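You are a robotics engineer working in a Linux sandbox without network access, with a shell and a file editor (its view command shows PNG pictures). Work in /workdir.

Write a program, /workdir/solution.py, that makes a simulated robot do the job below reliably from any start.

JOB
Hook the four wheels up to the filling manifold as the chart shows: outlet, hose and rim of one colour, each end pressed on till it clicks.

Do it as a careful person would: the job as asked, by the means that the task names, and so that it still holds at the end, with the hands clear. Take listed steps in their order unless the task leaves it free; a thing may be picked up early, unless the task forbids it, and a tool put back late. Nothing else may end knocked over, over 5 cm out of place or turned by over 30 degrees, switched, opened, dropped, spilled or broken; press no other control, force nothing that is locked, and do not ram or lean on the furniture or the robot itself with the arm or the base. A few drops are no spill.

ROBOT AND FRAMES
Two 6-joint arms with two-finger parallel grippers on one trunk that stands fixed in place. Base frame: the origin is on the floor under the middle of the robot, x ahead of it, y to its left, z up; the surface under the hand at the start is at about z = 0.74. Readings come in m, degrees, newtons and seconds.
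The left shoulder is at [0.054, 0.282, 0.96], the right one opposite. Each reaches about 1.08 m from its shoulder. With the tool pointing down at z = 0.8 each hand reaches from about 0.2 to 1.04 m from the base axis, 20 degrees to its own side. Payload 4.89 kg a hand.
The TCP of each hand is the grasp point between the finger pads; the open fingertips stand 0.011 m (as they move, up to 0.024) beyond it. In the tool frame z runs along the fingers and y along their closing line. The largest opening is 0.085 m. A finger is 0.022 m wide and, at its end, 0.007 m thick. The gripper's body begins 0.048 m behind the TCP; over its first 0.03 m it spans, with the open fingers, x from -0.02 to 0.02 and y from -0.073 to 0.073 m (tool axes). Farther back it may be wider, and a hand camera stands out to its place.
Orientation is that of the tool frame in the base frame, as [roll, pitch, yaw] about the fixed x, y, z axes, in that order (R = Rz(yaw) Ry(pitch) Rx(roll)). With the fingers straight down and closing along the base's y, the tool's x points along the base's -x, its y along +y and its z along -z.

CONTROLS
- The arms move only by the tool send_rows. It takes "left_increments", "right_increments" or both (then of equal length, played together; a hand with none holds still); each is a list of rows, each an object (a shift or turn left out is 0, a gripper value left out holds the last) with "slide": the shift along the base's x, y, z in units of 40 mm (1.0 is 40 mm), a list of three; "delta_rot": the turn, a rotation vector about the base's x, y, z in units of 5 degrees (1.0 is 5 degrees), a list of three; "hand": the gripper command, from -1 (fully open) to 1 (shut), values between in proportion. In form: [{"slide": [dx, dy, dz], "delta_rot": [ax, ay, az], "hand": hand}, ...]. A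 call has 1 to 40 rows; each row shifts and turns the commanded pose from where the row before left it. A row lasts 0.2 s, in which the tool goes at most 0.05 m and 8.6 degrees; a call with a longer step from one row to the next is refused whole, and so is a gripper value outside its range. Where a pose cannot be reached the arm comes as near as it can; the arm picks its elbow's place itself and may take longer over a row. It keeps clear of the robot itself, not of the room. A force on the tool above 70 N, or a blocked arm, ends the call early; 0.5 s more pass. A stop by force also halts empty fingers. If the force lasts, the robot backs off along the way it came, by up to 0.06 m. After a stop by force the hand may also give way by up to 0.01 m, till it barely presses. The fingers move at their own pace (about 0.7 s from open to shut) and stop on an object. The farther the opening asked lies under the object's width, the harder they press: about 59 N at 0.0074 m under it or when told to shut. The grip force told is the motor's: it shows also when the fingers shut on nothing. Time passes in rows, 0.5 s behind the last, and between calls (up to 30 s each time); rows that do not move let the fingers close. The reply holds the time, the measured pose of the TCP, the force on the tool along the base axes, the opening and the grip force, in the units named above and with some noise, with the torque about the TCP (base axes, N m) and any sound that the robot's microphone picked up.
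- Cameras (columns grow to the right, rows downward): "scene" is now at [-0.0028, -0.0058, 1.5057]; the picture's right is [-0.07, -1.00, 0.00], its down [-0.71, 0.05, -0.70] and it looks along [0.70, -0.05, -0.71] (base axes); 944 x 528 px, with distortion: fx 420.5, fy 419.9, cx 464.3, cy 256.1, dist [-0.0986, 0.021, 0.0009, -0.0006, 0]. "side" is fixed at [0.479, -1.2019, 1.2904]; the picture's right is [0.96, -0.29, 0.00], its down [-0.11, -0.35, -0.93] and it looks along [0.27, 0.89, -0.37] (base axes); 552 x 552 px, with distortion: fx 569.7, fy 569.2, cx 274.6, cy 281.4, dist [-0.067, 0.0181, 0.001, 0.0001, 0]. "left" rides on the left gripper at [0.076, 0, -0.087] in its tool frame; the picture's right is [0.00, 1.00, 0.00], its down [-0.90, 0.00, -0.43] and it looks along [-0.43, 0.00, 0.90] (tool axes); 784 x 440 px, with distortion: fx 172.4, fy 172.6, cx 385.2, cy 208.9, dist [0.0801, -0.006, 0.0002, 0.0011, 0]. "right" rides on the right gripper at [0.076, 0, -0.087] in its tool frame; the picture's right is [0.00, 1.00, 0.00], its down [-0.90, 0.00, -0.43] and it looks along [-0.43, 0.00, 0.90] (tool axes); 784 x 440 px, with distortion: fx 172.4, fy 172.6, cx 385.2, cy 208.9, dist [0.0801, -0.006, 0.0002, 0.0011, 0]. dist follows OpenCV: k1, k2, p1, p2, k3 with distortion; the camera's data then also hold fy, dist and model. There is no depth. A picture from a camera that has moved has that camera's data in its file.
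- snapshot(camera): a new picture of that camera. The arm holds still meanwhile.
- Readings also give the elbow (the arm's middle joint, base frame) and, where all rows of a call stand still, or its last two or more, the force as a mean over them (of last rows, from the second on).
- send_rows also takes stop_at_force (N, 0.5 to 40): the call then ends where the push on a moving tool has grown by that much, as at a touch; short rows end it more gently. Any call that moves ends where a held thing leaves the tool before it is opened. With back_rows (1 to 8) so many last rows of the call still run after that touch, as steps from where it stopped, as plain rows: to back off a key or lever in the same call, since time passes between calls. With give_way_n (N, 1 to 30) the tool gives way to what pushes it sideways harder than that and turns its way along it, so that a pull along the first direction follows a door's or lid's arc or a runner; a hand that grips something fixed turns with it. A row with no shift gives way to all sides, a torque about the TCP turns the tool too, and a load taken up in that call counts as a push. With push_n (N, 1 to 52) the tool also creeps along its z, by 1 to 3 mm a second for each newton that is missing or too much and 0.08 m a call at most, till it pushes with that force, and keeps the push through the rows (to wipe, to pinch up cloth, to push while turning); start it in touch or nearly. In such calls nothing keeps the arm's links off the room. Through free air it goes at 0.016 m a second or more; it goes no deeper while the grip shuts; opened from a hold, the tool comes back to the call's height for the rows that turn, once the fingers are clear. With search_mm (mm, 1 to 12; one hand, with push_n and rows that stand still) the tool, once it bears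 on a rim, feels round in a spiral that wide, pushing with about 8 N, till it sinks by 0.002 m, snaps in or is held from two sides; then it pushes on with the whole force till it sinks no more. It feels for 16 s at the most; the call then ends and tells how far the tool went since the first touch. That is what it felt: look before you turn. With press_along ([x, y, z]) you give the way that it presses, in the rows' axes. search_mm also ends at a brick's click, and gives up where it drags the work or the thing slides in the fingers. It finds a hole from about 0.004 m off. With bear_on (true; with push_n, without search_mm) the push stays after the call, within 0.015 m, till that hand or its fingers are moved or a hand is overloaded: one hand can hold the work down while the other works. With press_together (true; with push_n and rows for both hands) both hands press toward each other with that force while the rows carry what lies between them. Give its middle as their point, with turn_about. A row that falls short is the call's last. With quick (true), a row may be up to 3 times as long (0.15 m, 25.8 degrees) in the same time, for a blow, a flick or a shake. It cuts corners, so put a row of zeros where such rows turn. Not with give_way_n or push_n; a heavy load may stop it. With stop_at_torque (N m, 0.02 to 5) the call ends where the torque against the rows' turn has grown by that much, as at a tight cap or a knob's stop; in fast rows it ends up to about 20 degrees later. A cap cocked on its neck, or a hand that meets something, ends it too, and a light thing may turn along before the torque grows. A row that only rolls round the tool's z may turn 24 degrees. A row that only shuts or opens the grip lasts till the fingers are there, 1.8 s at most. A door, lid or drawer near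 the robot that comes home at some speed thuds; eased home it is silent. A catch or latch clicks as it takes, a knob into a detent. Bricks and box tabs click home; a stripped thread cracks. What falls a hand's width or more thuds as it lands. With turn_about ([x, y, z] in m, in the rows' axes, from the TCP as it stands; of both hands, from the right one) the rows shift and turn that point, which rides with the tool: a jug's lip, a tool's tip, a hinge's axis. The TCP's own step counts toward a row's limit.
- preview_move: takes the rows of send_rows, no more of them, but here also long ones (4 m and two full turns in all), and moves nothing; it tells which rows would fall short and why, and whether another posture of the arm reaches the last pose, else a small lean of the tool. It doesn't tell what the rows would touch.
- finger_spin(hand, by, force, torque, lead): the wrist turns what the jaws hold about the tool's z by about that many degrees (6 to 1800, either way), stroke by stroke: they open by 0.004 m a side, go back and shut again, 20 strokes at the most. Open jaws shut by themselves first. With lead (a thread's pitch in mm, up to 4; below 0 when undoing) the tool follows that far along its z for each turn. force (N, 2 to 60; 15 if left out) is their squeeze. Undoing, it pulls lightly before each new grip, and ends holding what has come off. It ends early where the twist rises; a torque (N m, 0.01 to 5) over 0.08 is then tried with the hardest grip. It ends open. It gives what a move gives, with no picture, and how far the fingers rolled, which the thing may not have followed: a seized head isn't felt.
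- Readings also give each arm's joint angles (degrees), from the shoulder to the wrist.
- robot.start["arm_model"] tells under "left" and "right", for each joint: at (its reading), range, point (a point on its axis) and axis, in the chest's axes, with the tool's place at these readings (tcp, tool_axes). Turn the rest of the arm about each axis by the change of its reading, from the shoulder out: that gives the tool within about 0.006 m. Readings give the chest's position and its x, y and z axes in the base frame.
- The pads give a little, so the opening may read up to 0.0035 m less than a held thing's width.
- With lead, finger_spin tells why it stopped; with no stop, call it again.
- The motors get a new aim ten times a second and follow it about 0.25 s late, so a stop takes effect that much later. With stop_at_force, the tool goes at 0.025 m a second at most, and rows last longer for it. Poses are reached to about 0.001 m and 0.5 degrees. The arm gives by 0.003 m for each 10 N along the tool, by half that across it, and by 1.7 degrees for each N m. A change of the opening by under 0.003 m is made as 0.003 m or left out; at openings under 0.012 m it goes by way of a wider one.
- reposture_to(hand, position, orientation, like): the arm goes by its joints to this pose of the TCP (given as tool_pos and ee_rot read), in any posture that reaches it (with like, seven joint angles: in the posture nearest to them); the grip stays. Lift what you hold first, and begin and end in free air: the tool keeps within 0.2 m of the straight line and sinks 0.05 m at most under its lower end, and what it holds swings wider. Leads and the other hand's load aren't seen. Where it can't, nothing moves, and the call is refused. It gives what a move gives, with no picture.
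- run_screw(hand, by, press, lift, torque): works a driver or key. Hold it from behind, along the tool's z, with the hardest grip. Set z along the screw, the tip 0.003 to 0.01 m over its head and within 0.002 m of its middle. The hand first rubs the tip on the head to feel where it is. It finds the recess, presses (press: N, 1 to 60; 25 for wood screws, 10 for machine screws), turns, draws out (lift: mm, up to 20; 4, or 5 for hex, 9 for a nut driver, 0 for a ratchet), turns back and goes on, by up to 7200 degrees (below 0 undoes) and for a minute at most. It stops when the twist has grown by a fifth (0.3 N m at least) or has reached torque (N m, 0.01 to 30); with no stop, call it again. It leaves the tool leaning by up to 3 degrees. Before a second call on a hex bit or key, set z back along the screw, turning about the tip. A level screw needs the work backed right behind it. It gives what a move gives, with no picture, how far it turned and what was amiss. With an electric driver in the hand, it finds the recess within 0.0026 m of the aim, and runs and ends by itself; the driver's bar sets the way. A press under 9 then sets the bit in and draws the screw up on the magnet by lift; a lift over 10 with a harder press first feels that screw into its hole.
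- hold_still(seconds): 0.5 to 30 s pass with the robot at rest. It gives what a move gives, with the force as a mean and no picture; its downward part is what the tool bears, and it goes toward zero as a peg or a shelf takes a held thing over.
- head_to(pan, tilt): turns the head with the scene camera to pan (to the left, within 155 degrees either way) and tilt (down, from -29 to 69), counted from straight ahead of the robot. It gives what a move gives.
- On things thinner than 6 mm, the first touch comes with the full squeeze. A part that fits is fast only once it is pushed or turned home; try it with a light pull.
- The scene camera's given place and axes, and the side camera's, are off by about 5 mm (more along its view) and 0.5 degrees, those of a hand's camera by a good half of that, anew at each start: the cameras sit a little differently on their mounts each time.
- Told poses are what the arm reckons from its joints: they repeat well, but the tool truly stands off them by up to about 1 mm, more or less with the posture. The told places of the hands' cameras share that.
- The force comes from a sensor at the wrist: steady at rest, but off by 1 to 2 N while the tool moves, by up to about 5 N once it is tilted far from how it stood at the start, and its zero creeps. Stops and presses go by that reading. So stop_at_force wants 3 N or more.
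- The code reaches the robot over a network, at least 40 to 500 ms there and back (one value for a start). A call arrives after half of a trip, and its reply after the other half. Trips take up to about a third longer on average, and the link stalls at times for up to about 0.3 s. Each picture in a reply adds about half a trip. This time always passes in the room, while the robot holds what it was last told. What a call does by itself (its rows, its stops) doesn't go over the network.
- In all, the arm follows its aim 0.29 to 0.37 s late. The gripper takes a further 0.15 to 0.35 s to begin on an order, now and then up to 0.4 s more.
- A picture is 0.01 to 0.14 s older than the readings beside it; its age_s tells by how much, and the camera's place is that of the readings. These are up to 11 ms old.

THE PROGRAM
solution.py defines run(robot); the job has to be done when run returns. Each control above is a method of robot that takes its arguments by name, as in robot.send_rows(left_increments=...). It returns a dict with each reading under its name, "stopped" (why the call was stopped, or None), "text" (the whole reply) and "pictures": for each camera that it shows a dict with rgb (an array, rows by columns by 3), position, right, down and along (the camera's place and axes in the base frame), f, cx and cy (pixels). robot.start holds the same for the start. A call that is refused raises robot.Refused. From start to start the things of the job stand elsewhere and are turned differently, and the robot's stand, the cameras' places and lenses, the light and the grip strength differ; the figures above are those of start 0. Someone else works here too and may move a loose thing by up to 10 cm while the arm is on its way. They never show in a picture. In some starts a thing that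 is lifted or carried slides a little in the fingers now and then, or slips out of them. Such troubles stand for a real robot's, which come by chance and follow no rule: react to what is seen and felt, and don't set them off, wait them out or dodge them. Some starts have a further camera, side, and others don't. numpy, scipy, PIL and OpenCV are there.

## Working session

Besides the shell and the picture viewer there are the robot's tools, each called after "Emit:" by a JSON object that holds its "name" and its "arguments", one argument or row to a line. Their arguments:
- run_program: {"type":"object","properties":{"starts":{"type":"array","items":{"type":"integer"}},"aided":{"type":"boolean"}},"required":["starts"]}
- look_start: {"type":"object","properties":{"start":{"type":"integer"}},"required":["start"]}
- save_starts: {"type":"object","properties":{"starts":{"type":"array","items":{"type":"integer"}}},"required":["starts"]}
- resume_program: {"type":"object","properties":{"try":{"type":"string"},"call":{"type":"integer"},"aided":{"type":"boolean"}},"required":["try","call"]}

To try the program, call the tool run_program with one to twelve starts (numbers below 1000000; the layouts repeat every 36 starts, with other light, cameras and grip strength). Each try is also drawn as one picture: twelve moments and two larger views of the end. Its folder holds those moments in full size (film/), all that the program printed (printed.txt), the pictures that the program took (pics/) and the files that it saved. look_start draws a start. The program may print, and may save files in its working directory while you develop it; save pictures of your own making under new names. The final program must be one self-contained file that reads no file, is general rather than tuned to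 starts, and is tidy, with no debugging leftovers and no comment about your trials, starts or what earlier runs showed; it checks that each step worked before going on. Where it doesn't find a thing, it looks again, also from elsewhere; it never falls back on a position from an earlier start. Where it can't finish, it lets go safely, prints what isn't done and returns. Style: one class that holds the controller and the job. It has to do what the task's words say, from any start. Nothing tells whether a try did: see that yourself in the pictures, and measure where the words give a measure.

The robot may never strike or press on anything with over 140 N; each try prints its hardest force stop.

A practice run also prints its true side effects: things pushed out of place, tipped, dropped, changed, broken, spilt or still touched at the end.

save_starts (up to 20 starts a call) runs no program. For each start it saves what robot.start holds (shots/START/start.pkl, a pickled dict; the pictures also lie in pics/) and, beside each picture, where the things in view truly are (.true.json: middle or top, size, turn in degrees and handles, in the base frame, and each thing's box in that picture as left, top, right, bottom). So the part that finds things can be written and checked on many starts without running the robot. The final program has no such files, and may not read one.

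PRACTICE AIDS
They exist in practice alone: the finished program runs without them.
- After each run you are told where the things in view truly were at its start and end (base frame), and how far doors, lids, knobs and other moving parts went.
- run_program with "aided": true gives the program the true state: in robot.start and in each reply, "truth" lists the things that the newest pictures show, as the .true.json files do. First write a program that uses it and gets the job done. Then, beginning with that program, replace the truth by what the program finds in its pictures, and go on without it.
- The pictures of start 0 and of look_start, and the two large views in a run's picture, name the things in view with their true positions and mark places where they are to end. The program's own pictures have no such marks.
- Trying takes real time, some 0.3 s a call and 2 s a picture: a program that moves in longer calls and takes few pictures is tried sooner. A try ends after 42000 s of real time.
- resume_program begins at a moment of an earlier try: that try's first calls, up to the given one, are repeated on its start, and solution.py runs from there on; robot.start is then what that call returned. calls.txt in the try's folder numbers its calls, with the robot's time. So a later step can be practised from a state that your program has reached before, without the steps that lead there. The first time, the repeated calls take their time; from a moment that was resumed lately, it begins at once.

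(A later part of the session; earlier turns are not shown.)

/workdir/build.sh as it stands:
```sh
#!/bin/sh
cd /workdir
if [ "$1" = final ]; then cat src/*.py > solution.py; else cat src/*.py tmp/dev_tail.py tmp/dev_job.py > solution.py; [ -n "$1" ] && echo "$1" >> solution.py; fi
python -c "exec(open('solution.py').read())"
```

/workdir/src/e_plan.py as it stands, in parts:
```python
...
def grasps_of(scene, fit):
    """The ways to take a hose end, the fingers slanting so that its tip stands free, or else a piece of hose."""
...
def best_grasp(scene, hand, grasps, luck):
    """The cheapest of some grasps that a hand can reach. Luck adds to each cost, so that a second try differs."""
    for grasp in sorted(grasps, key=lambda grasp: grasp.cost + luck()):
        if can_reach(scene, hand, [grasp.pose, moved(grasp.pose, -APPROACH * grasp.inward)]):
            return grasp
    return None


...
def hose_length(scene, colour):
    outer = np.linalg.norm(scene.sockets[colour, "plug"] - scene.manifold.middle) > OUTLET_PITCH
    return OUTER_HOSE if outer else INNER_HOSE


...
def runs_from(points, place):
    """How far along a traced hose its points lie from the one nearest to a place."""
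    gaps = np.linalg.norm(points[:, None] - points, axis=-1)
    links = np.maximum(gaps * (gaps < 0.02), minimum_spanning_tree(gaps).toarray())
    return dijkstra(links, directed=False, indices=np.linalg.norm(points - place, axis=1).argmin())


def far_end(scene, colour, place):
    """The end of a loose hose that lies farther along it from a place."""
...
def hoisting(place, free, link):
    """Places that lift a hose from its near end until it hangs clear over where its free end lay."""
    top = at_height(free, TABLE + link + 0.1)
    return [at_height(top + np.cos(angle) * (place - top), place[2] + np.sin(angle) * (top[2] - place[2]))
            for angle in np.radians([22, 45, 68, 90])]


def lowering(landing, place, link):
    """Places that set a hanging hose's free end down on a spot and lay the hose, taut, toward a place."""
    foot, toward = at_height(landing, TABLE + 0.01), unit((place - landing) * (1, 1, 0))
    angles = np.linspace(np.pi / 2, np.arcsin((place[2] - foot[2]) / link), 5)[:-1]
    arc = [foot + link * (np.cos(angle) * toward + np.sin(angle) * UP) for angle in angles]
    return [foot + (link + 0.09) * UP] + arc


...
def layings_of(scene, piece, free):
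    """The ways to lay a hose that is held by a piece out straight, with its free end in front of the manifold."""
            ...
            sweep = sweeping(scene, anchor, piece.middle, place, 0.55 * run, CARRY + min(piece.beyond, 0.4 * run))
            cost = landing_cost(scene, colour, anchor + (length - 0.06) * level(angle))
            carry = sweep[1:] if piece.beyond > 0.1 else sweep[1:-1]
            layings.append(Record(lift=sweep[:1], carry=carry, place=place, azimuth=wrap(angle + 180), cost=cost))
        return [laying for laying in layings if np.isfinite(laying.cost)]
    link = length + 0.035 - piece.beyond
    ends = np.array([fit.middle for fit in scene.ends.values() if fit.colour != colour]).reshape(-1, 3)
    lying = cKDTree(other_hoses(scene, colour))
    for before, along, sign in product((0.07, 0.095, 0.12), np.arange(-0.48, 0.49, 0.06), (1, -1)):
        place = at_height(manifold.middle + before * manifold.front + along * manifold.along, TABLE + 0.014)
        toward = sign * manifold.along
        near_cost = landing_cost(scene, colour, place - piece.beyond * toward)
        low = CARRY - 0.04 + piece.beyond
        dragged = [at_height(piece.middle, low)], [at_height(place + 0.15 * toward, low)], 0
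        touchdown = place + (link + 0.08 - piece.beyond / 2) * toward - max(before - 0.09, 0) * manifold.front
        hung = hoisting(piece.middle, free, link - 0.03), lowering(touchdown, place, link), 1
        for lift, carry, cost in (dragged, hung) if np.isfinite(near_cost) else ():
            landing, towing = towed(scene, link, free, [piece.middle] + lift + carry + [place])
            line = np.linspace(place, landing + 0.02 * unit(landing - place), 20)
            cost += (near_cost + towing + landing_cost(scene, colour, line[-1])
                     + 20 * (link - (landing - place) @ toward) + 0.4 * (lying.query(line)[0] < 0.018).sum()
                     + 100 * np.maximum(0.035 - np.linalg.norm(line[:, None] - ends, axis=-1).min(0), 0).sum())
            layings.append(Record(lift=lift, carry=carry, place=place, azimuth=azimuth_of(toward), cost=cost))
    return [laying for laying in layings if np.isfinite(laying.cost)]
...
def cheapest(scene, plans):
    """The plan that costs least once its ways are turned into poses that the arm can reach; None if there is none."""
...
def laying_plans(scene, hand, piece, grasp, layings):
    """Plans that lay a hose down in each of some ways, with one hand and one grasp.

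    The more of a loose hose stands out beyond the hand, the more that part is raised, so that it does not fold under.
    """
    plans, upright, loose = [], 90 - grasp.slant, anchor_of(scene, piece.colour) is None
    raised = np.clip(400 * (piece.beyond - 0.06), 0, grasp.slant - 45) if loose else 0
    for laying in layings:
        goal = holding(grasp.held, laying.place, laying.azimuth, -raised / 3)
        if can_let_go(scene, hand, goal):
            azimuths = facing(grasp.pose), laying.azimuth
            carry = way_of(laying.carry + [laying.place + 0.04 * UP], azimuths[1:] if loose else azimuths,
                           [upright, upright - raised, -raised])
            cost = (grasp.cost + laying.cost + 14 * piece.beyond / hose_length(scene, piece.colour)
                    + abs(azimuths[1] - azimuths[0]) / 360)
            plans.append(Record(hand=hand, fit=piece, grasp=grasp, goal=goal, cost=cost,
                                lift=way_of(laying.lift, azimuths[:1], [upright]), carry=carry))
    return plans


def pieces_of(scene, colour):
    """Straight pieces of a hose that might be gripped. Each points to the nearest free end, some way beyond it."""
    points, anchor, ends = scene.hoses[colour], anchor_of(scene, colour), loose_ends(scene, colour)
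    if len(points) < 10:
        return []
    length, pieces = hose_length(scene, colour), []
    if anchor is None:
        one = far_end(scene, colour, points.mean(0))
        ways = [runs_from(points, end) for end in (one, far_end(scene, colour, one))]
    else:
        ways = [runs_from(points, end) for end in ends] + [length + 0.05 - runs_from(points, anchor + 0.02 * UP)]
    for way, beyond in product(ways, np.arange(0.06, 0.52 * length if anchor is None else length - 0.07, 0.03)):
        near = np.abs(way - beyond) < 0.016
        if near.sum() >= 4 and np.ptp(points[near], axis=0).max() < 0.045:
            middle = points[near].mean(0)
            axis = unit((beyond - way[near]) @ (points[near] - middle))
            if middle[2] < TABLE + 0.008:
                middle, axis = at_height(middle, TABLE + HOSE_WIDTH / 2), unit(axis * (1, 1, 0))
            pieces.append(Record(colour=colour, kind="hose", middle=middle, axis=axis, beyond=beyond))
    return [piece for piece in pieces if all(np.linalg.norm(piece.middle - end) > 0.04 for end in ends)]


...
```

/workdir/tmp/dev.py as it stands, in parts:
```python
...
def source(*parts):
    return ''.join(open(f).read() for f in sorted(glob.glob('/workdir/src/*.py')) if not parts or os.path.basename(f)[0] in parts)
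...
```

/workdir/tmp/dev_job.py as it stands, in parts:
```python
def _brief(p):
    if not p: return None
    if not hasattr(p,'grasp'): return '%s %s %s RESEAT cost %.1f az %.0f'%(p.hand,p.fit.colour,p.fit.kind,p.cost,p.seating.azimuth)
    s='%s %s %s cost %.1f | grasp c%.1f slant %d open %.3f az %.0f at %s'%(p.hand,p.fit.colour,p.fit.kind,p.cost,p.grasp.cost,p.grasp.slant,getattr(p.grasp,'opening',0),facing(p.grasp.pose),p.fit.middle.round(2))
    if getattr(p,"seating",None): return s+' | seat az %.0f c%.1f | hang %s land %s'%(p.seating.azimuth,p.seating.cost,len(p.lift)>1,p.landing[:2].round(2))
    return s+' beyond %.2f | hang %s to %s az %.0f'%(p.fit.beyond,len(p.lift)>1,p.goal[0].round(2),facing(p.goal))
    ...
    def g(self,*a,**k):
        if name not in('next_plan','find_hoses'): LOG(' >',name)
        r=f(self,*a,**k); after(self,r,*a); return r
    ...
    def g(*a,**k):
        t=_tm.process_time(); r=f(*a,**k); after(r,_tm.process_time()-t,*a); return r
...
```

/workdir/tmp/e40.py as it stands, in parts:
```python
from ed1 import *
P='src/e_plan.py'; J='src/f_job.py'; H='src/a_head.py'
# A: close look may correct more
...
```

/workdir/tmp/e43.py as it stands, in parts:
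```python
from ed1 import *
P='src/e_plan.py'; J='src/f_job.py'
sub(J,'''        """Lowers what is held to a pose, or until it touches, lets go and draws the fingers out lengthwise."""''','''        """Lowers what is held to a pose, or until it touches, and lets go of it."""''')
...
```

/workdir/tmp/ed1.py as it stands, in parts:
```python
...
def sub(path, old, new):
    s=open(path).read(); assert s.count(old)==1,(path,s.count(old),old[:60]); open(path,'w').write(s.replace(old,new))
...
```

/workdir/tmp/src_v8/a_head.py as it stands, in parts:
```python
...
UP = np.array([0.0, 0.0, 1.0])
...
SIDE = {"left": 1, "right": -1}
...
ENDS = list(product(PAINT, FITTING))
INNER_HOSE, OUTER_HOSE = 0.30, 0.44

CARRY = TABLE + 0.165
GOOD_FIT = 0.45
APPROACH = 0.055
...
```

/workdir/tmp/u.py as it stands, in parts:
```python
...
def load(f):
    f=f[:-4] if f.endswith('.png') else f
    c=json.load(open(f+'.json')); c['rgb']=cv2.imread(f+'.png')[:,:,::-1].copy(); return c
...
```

View /workdir/tmp/o.png

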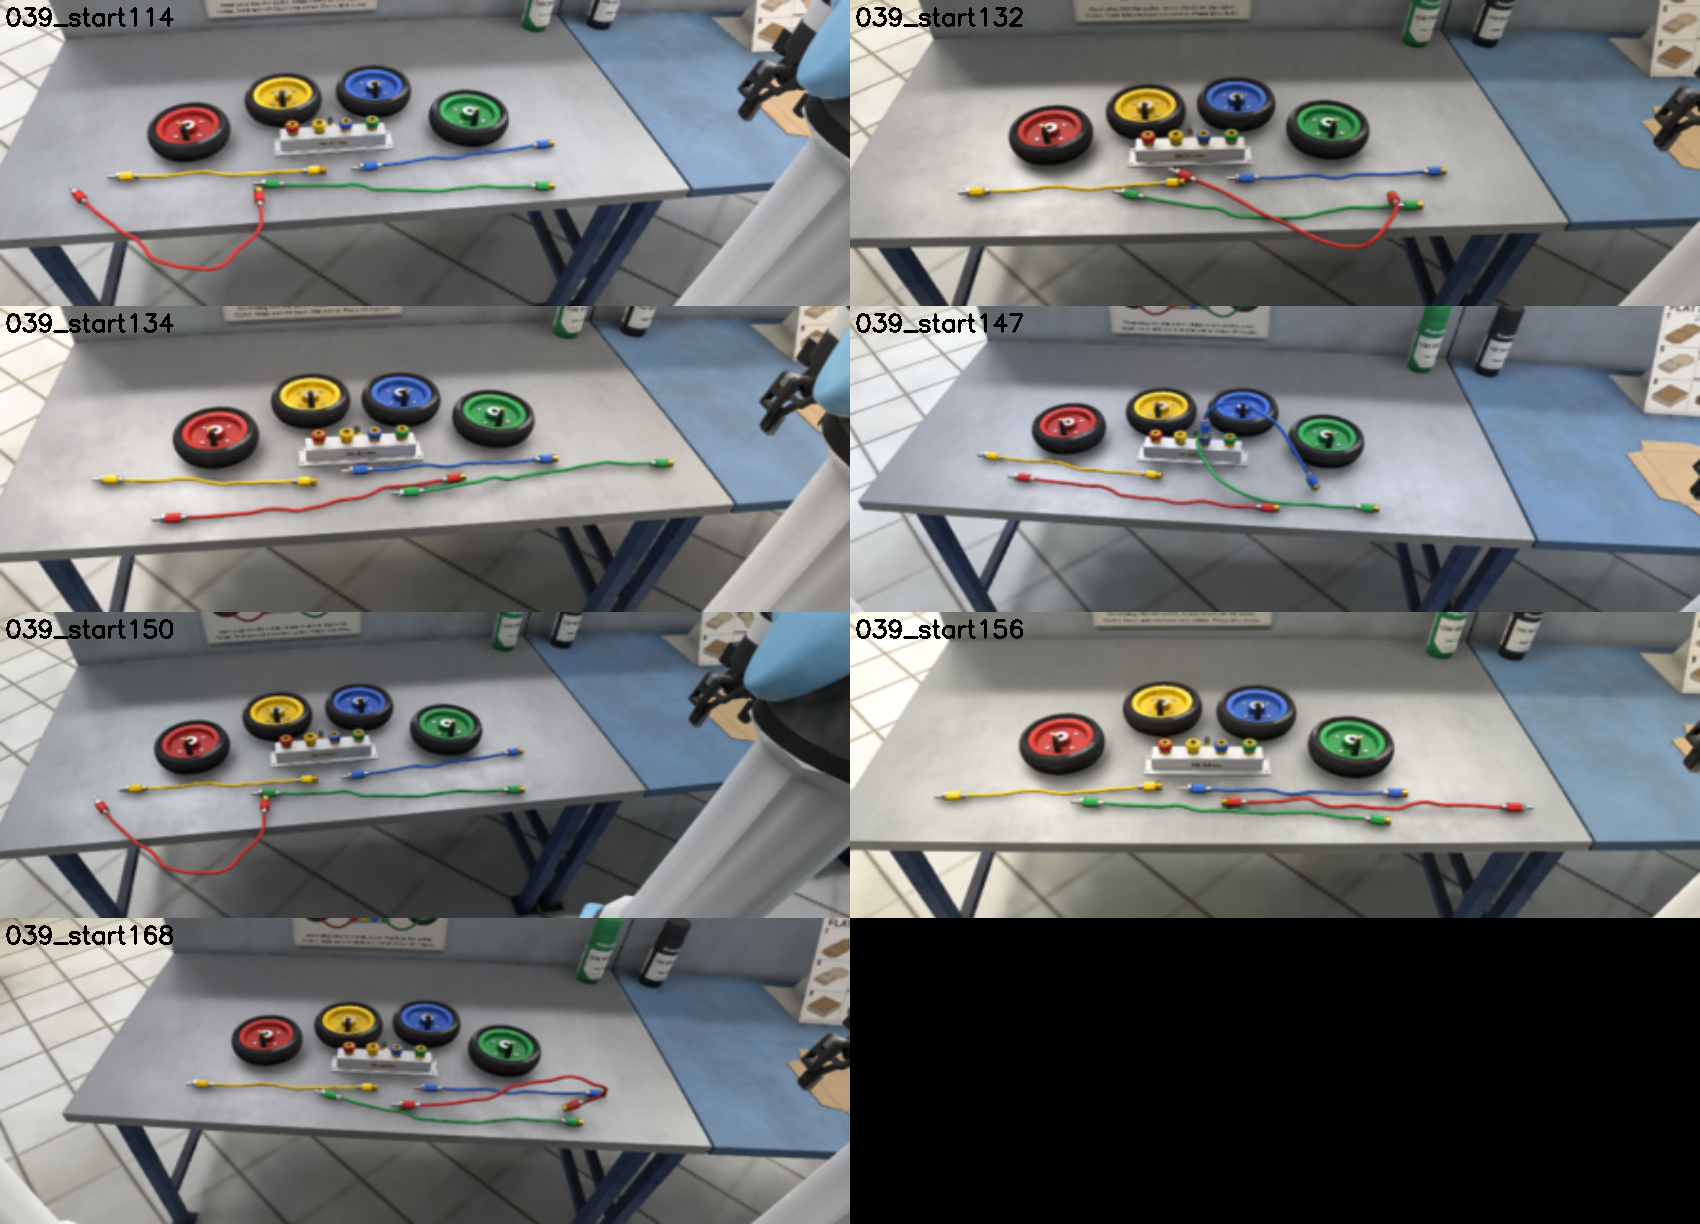

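```bash
cd /workdir && PYTHONPATH=tmp python - <<'E'
from ed1 import *
p='src/e_plan.py'
sub('src/a_head.py','''INNER_HOSE, OUTER_HOSE = 0.30, 0.44
''','''INNER_HOSE, OUTER_HOSE = 0.30, 0.44
# A part of a hose that stands out farther than this from the hand droops, and makes a loop when it is laid down.
OVERHANG = 0.125
''')
sub(p,'''    for before, along, sign in product((0.07, 0.095, 0.12), np.arange(-0.48, 0.49, 0.06), (1, -1)):
''','''    lines = (0.07, 0.095, 0.12) if piece.beyond < OVERHANG else (0.07,)
    for before, along, sign in product(lines, np.arange(-0.48, 0.49, 0.06), (1, -1)):
''')
sub(p,'''hoisting(piece.middle, free, link - 0.03), lowering(touchdown, place, link), 1''','''hoisting(piece.middle, free, link), lowering(touchdown, place, link), 0.5''')
sub(p,'''                    + abs(azimuths[1] - azimuths[0]) / 360)''','''                    + 100 * max(piece.beyond - OVERHANG, 0) * loose + abs(azimuths[1] - azimuths[0]) / 360)''')
sub(p,'''    length, pieces = hose_length(scene, colour), []
    if anchor is None:
        one = far_end(scene, colour, points.mean(0))
        ways = [runs_from(points, end) for end in (one, far_end(scene, colour, one))]
    else:
        ways = [runs_from(points, end) for end in ends] + [length + 0.05 - runs_from(points, anchor + 0.02 * UP)]
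''','''    length, pieces = hose_length(scene, colour), []
    ways = [runs_from(points, end) for end in ends]
    if anchor is not None:
        ways.append(length + 0.05 - runs_from(points, anchor + 0.02 * UP))
    elif len(ends) == 1:
        ways.append(length + 0.06 - ways[0])
    elif not ends:
        one = far_end(scene, colour, points.mean(0))
        ways = [runs_from(points, end) for end in (one, far_end(scene, colour, one))]
''')
E
./build.sh "WheelHookUp.MOST_STEPS=1"; timeout 570 python tmp/rq.py next runs/036_start{156:1,150:1,168:1,134:1,138:1,147:3,43:9,139:10} runs/039_start{114,132,168,150,134}:1 runs/038_start{168,111,98}:1
```

```text
036:156 1 right red hose cost 9.3 | grasp c0.1  beyond 0.06 | hang True to [ 0.68 -0.11  0.77] az -90 
        -> right red hose cost 7.1 | grasp c0.1  beyond 0.06 | hang True to [ 0.68 -0.48  0.77] az 90 4.3s
036:150 1 right red hose cost 8.8 | grasp c0.0  beyond 0.16 | hang True to [ 0.71 -0.23  0.77] az -89 
        -> left red hose cost 9.9 | grasp c1.3  beyond 0.12 | hang True to [0.68 0.12 0.77] az 91 6.4s
036:168 1 left red hose cost 9.0 | grasp c0.0  beyond 0.16 | hang True to [0.68 0.17 0.77] az 91 
        -> left red hose cost 16.0 | grasp c0.7  beyond 0.15 | hang True to [0.73 0.12 0.77] az 91 7.0s
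036:134 1 right green hose cost 11.6 | grasp c1.4  beyond 0.06 | hang True to [ 0.69 -0.58  0.78] az 91 
        -> right green hose cost 9.2 | grasp c2.0  beyond 0.12 | hang True to [ 0.68 -0.29  0.78] az -89 3.6s
036:138 1 right green hose cost 5.8 | grasp c0.3  beyond 0.10 | hang True to [ 0.71 -0.12  0.77] az -90 
        -> right green hose cost 4.3 | grasp c0.4  beyond 0.09 | hang True to [ 0.68 -0.06  0.77] az -90 5.3s
036:147 3 right green hose cost 8.4 | grasp c0.7  beyond 0.06 | hang True to [ 0.75 -0.02  0.78] az -90 
        -> right green hose cost 7.8 | grasp c0.7  beyond 0.06 | hang True to [0.75 0.04 0.78] az -90 13.6s
036:43 9 right blue hose cost 7.4 | grasp c0.7  beyond 0.10 | hang True to [ 0.73 -0.29  0.78] az -89 
        -> right blue hose cost 7.9 | grasp c0.7  beyond 0.12 | hang True to [ 0.73 -0.3   0.78] az -89 2.3s
036:139 10 right blue hose cost 7.6 | grasp c0.7  beyond 0.16 | hang True to [ 0.71 -0.35  0.78] az -90 
        -> right blue hose cost 9.6 | grasp c3.5  beyond 0.12 | hang True to [ 0.73 -0.36  0.78] az -90 1.9s
039:114 1 left red hose cost 8.4 | grasp c0.0  beyond 0.15 | hang True to [0.68 0.13 0.77] az 90 
        -> left red hose cost 9.7 | grasp c1.3  beyond 0.12 | hang True to [0.68 0.14 0.77] az 90 6.6s
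039:132 1 left red hose cost 11.0 | grasp c0.3  beyond 0.18 | hang True to [ 0.68 -0.3   0.77] az 90 
        -> left red hose cost 18.5 | grasp c0.3  beyond 0.18 | hang True to [0.73 0.18 0.77] az 90 7.7s
039:168 1 right red hose cost 10.3 | grasp c2.0  beyond 0.15 | hang False to [ 0.68 -0.36  0.77] az 91 
        -> left red hose cost 16.8 | grasp c0.6  beyond 0.15 | hang True to [0.73 0.12 0.77] az 91 7.8s
039:150 1 left red hose cost 8.8 | grasp c0.0  beyond 0.15 | hang True to [0.68 0.13 0.77] az 91 
        -> left red hose cost 9.9 | grasp c1.3  beyond 0.12 | hang True to [0.68 0.13 0.77] az 91 6.3s
039:134 1 right green hose cost 9.8 | grasp c2.0  beyond 0.12 | hang True to [ 0.68 -0.29  0.78] az -89 
        -> right green hose cost 9.5 | grasp c2.0  beyond 0.12 | hang True to [ 0.68 -0.29  0.78] az -89 3.9s
038:168 1 right red hose cost 21.7 | grasp c6.7  beyond 0.16 | hang True to [ 0.68 -0.01  0.78] az -89 
        -> left red hose cost 19.9 | grasp c0.4  beyond 0.18 | hang True to [0.73 0.18 0.77] az 91 7.8s
038:111 1 right green hose cost 8.6 | grasp c0.7  beyond 0.06 | hang True to [ 0.73 -0.02  0.78] az -89 
        -> right green hose cost 8.1 | grasp c0.7  beyond 0.06 | hang True to [ 0.73 -0.02  0.78] az -89 6.3s
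038:98 1 right green hose cost 11.5 | grasp c2.2  beyond 0.10 | hang True to [ 0.68 -0.28  0.78] az -89 
        -> right green hose cost 13.7 | grasp c4.0  beyond 0.06 | hang True to [ 0.68 -0.22  0.78] az -89 2.0s
```

```bash
cd /workdir && cat > tmp/e45.py <<'E'
import sys,re; sys.path.insert(0,'tmp')
from dev import *
exec(source()); exec(open('tmp/dev_job.py').read().split('def _fit')[0])
np.set_printoptions(precision=3,suppress=True,linewidth=200)
for a in sys.argv[1:]:
  r,n,c=a.split(':'); s=pickle.load(open('runs/%s/scene%02d.pkl'%(r,int(n)),'rb')); print(a,s.sockets['yellow','chuck'])
  for p in pieces_of(s,c):
    G=grasps_of(s,p); ch={h:best_grasp(s,h,G,lambda:0) for h in SIDE}
    L=layings_of(s,p,far_end(s,c,p.middle+p.beyond*p.axis))
    P=[q for h,g in ch.items() if g for q in laying_plans(s,h,p,g,L)]
    print('%.2f'%p.beyond,p.middle,p.axis,len(G),[g and round(g.cost,1) for g in ch.values()],len(L),len(P),P and round(min(q.cost for q in P),1),_brief(cheapest(s,P)))
E
python tmp/e45.py 039_start168:1:red 039_start132:1:red 039_start150:1:red
```

```text
039_start168:1:red [0.892 0.085 0.818]
0.06 [0.681 0.342 0.743] [-0.139  0.99   0.   ] 6 [np.float64(16.0), np.float64(16.0)] 66 91 20.5 right red hose cost 27.5 | grasp c16.0 slant 45 open 0.027 az -82 at [0.68 0.34 0.74] beyond 0.06 | hang True to [ 0.68 -0.13  0.78] az -89
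0.09 [0.685 0.316 0.743] [-0.184  0.983  0.   ] 6 [np.float64(11.0), np.float64(11.0)] 61 86 16.9 right red hose cost 23.3 | grasp c11.0 slant 45 open 0.036 az -79 at [0.68 0.32 0.74] beyond 0.09 | hang True to [ 0.68 -0.13  0.78] az -89
0.12 [0.69  0.285 0.743] [-0.231  0.973  0.   ] 6 [np.float64(6.6), np.float64(6.6)] 77 104 13.5 right red hose cost 19.0 | grasp c6.6 slant 65 open 0.036 az -77 at [0.69 0.29 0.74] beyond 0.12 | hang True to [ 0.68 -0.19  0.78] az -89
0.15 [0.699 0.256 0.743] [-0.32   0.947 -0.   ] 6 [np.float64(6.8), np.float64(6.8)] 27 23 24.5 left red hose cost 26.5 | grasp c6.8 slant 65 open 0.036 az -71 at [0.7  0.26 0.74] beyond 0.15 | hang True to [0.73 0.12 0.78] az 91
0.18 [0.707 0.226 0.743] [-0.253  0.968 -0.   ] 6 [np.float64(10.0), np.float64(10.2)] 48 46 31.0 left red hose cost 33.2 | grasp c10.0 slant 90 open 0.036 az -75 at [0.71 0.23 0.74] beyond 0.18 | hang True to [0.73 0.18 0.78] az 91
0.21 [0.711 0.198 0.758] [-0.188  0.876 -0.444] 38 [np.float64(1.1), np.float64(1.4)] 46 30 27.0 left red hose cost 29.5 | grasp c1.1 slant 90 open 0.036 az -78 at [0.71 0.2  0.76] beyond 0.21 | hang True to [0.73 0.18 0.77] az 91
0.06 [0.856 0.076 0.79 ] [ 0.871 -0.406  0.276] 0 [None, None] 167 0 [] None
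0.09 [0.832 0.09  0.784] [ 0.878 -0.477  0.042] 0 [None, None] 155 0 [] None
0.12 [0.802 0.103 0.786] [ 0.97  -0.244 -0.006] 0 [None, None] 162 0 [] None
0.15 [0.78  0.115 0.784] [ 0.741 -0.64   0.202] 22 [np.float64(0.6), np.float64(2.0)] 50 33 15.8 left red hose cost 16.8 | grasp c0.6 slant 90 open 0.036 az 131 at [0.78 0.11 0.78] beyond 0.15 | hang True to [0.73 0.12 0.77] az 91
0.18 [0.757 0.137 0.774] [ 0.63  -0.706  0.324] 40 [np.float64(0.0), np.float64(0.0)] 48 42 18.4 left red hose cost 19.3 | grasp c0.0 slant 90 open 0.036 az 132 at [0.76 0.14 0.77] beyond 0.18 | hang True to [0.73 0.18 0.77] az 91
0.21 [0.736 0.158 0.768] [ 0.627 -0.753  0.2  ] 44 [np.float64(0.0), np.float64(0.0)] 46 38 23.3 left red hose cost 24.3 | grasp c0.0 slant 90 open 0.036 az 130 at [0.74 0.16 0.77] beyond 0.21 | hang True to [0.73 0.18 0.77] az 91
039_start132:1:red [0.891 0.084 0.818]
0.06 [0.681 0.347 0.743] [-0.11   0.994  0.   ] 6 [np.float64(17.2), np.float64(17.3)] 66 95 21.3 right red hose cost 28.5 | grasp c17.3 slant 45 open 0.027 az -84 at [0.68 0.35 0.74] beyond 0.06 | hang True to [ 0.68 -0.13  0.78] az -90
0.09 [0.684 0.324 0.743] [-0.172  0.985  0.   ] 6 [np.float64(17.2), np.float64(17.2)] 62 87 23.0 right red hose cost 29.4 | grasp c17.2 slant 45 open 0.027 az -80 at [0.68 0.32 0.74] beyond 0.09 | hang True to [ 0.68 -0.13  0.78] az -90
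0.12 [0.689 0.291 0.743] [-0.185  0.983 -0.   ] 6 [np.float64(9.9), np.float64(9.9)] 77 102 16.5 right red hose cost 22.1 | grasp c9.9 slant 45 open 0.036 az -79 at [0.69 0.29 0.74] beyond 0.12 | hang True to [ 0.68 -0.19  0.78] az -90
0.15 [0.696 0.262 0.743] [-0.302  0.953  0.   ] 6 [np.float64(11.5), np.float64(11.5)] 27 23 27.0 left red hose cost 29.0 | grasp c11.5 slant 45 open 0.036 az -72 at [0.7  0.26 0.74] beyond 0.15 | hang True to [0.73 0.13 0.78] az 90
0.18 [0.705 0.234 0.743] [-0.272  0.962 -0.   ] 6 [np.float64(10.6), np.float64(10.6)] 48 36 30.0 left red hose cost 31.8 | grasp c10.6 slant 65 open 0.036 az -74 at [0.7  0.23 0.74] beyond 0.18 | hang True to [0.73 0.19 0.78] az 90
0.21 [0.708 0.206 0.758] [-0.08   0.833 -0.547] 33 [np.float64(1.4), np.float64(1.4)] 46 22 23.0 left red hose cost 25.3 | grasp c1.4 slant 65 open 0.036 az -71 at [0.71 0.21 0.76] beyond 0.21 | hang True to [0.73 0.31 0.77] az 90
0.06 [0.89  0.066 0.795] [ 0.965 -0.251 -0.072] 0 [None, None] 164 0 [] None
0.09 [0.861 0.074 0.794] [ 0.909 -0.358  0.213] 0 [None, None] 152 0 [] None
0.12 [0.833 0.089 0.788] [ 0.843 -0.503  0.193] 0 [None, None] 159 0 [] None
0.15 [0.81  0.1   0.786] [ 0.929 -0.334 -0.161] 0 [None, None] 44 0 [] None
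0.18 [0.781 0.113 0.788] [ 0.842 -0.527  0.115] 22 [np.float64(0.3), np.float64(2.2)] 48 33 17.1 left red hose cost 18.5 | grasp c0.3 slant 90 open 0.036 az 143 at [0.78 0.11 0.79] beyond 0.18 | hang True to [0.73 0.18 0.77] az 90
0.21 [0.759 0.132 0.779] [ 0.631 -0.69   0.354] 45 [np.float64(0.0), np.float64(0.0)] 46 38 21.6 left red hose cost 23.0 | grasp c0.0 slant 90 open 0.036 az 132 at [0.76 0.13 0.78] beyond 0.21 | hang True to [0.73 0.18 0.77] az 90
039_start150:1:red [0.904 0.043 0.818]
0.06 [0.708 0.114 0.743] [-0.381  0.925  0.   ] 6 [np.float64(16.4), np.float64(16.4)] 66 83 20.7 right red hose cost 26.7 | grasp c16.4 slant 45 open 0.027 az -68 at [0.71 0.11 0.74] beyond 0.06 | hang True to [ 0.68 -0.18  0.78] az -89
0.09 [0.722 0.084 0.743] [-0.543  0.84  -0.   ] 4 [np.float64(12.6), np.float64(12.6)] 58 84 17.0 right red hose cost 22.6 | grasp c12.6 slant 65 open 0.027 az -57 at [0.72 0.08 0.74] beyond 0.09 | hang True to [ 0.71 -0.18  0.78] az -89
0.12 [0.737 0.059 0.753] [-0.486  0.827 -0.284] 22 [np.float64(2.4), np.float64(15.1)] 67 85 9.9 left red hose cost 13.5 | grasp c2.4 slant 65 open 0.036 az -67 at [0.74 0.06 0.75] beyond 0.12 | hang True to [0.68 0.13 0.77] az 91
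0.15 [0.753 0.04  0.76 ] [-0.675  0.693 -0.253] 21 [np.float64(1.9), np.float64(1.9)] 20 18 19.8 right red hose cost 24.6 | grasp c1.9 slant 90 open 0.027 az -43 at [0.75 0.04 0.76] beyond 0.15 | hang True to [ 0.73 -0.23  0.77] az -89
0.18 [0.773 0.017 0.773] [-0.495  0.675 -0.547] 1 [None, None] 48 0 [] None
0.21 [0.787 0.001 0.791] [-0.617  0.466 -0.635] 0 [None, None] 43 0 [] None
0.06 [0.999 0.033 0.801] [ 0.7    0.499 -0.51 ] 8 [None, None] 163 0 [] None
0.09 [0.976 0.023 0.811] [ 0.907  0.39  -0.161] 43 [np.float64(1.8), np.float64(3.1)] 143 173 7.1 left red hose cost 14.5 | grasp c1.8 slant 65 open 0.036 az -153 at [0.98 0.02 0.81] beyond 0.09 | hang True to [0.68 0.01 0.77] az 91
0.12 [0.95  0.013 0.814] [ 0.931  0.36  -0.064] 42 [np.float64(1.3), np.float64(3.7)] 144 173 8.3 left red hose cost 9.9 | grasp c1.3 slant 65 open 0.036 az -158 at [0.95 0.01 0.81] beyond 0.12 | hang True to [0.68 0.13 0.77] az 91
0.15 [ 0.918 -0.002  0.821] [ 0.867  0.426 -0.259] 55 [np.float64(1.3), np.float64(2.4)] 27 12 16.3 left red hose cost 17.5 | grasp c1.3 slant 65 open 0.036 az -151 at [ 0.92 -0.    0.82] beyond 0.15 | hang False to [ 0.73 -0.23  0.77] az 91
0.18 [ 0.893 -0.009  0.822] [0.967 0.236 0.099] 58 [np.float64(0.0), np.float64(1.6)] 48 26 22.4 left red hose cost 23.6 | grasp c0.0 slant 90 open 0.036 az -168 at [ 0.89 -0.01  0.82] beyond 0.18 | hang True to [0.73 0.13 0.77] az 91
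0.21 [ 0.863 -0.013  0.815] [0.96  0.012 0.28 ] 47 [np.float64(0.0), np.float64(0.0)] 43 33 28.2 left red hose cost 29.0 | grasp c0.0 slant 90 open 0.036 az -179 at [ 0.86 -0.01  0.81] beyond 0.21 | hang True to [0.73 0.13 0.77] az 91
```

```bash
cd /workdir && ./build.sh && cp solution.py tmp/solution_040.py && rm -rf runs/03[0-5]*/pics runs/03[789]*/pics; df -h . | tail -1
```

```text
/dev/vda        252G  3.2G   78G   4% /
```

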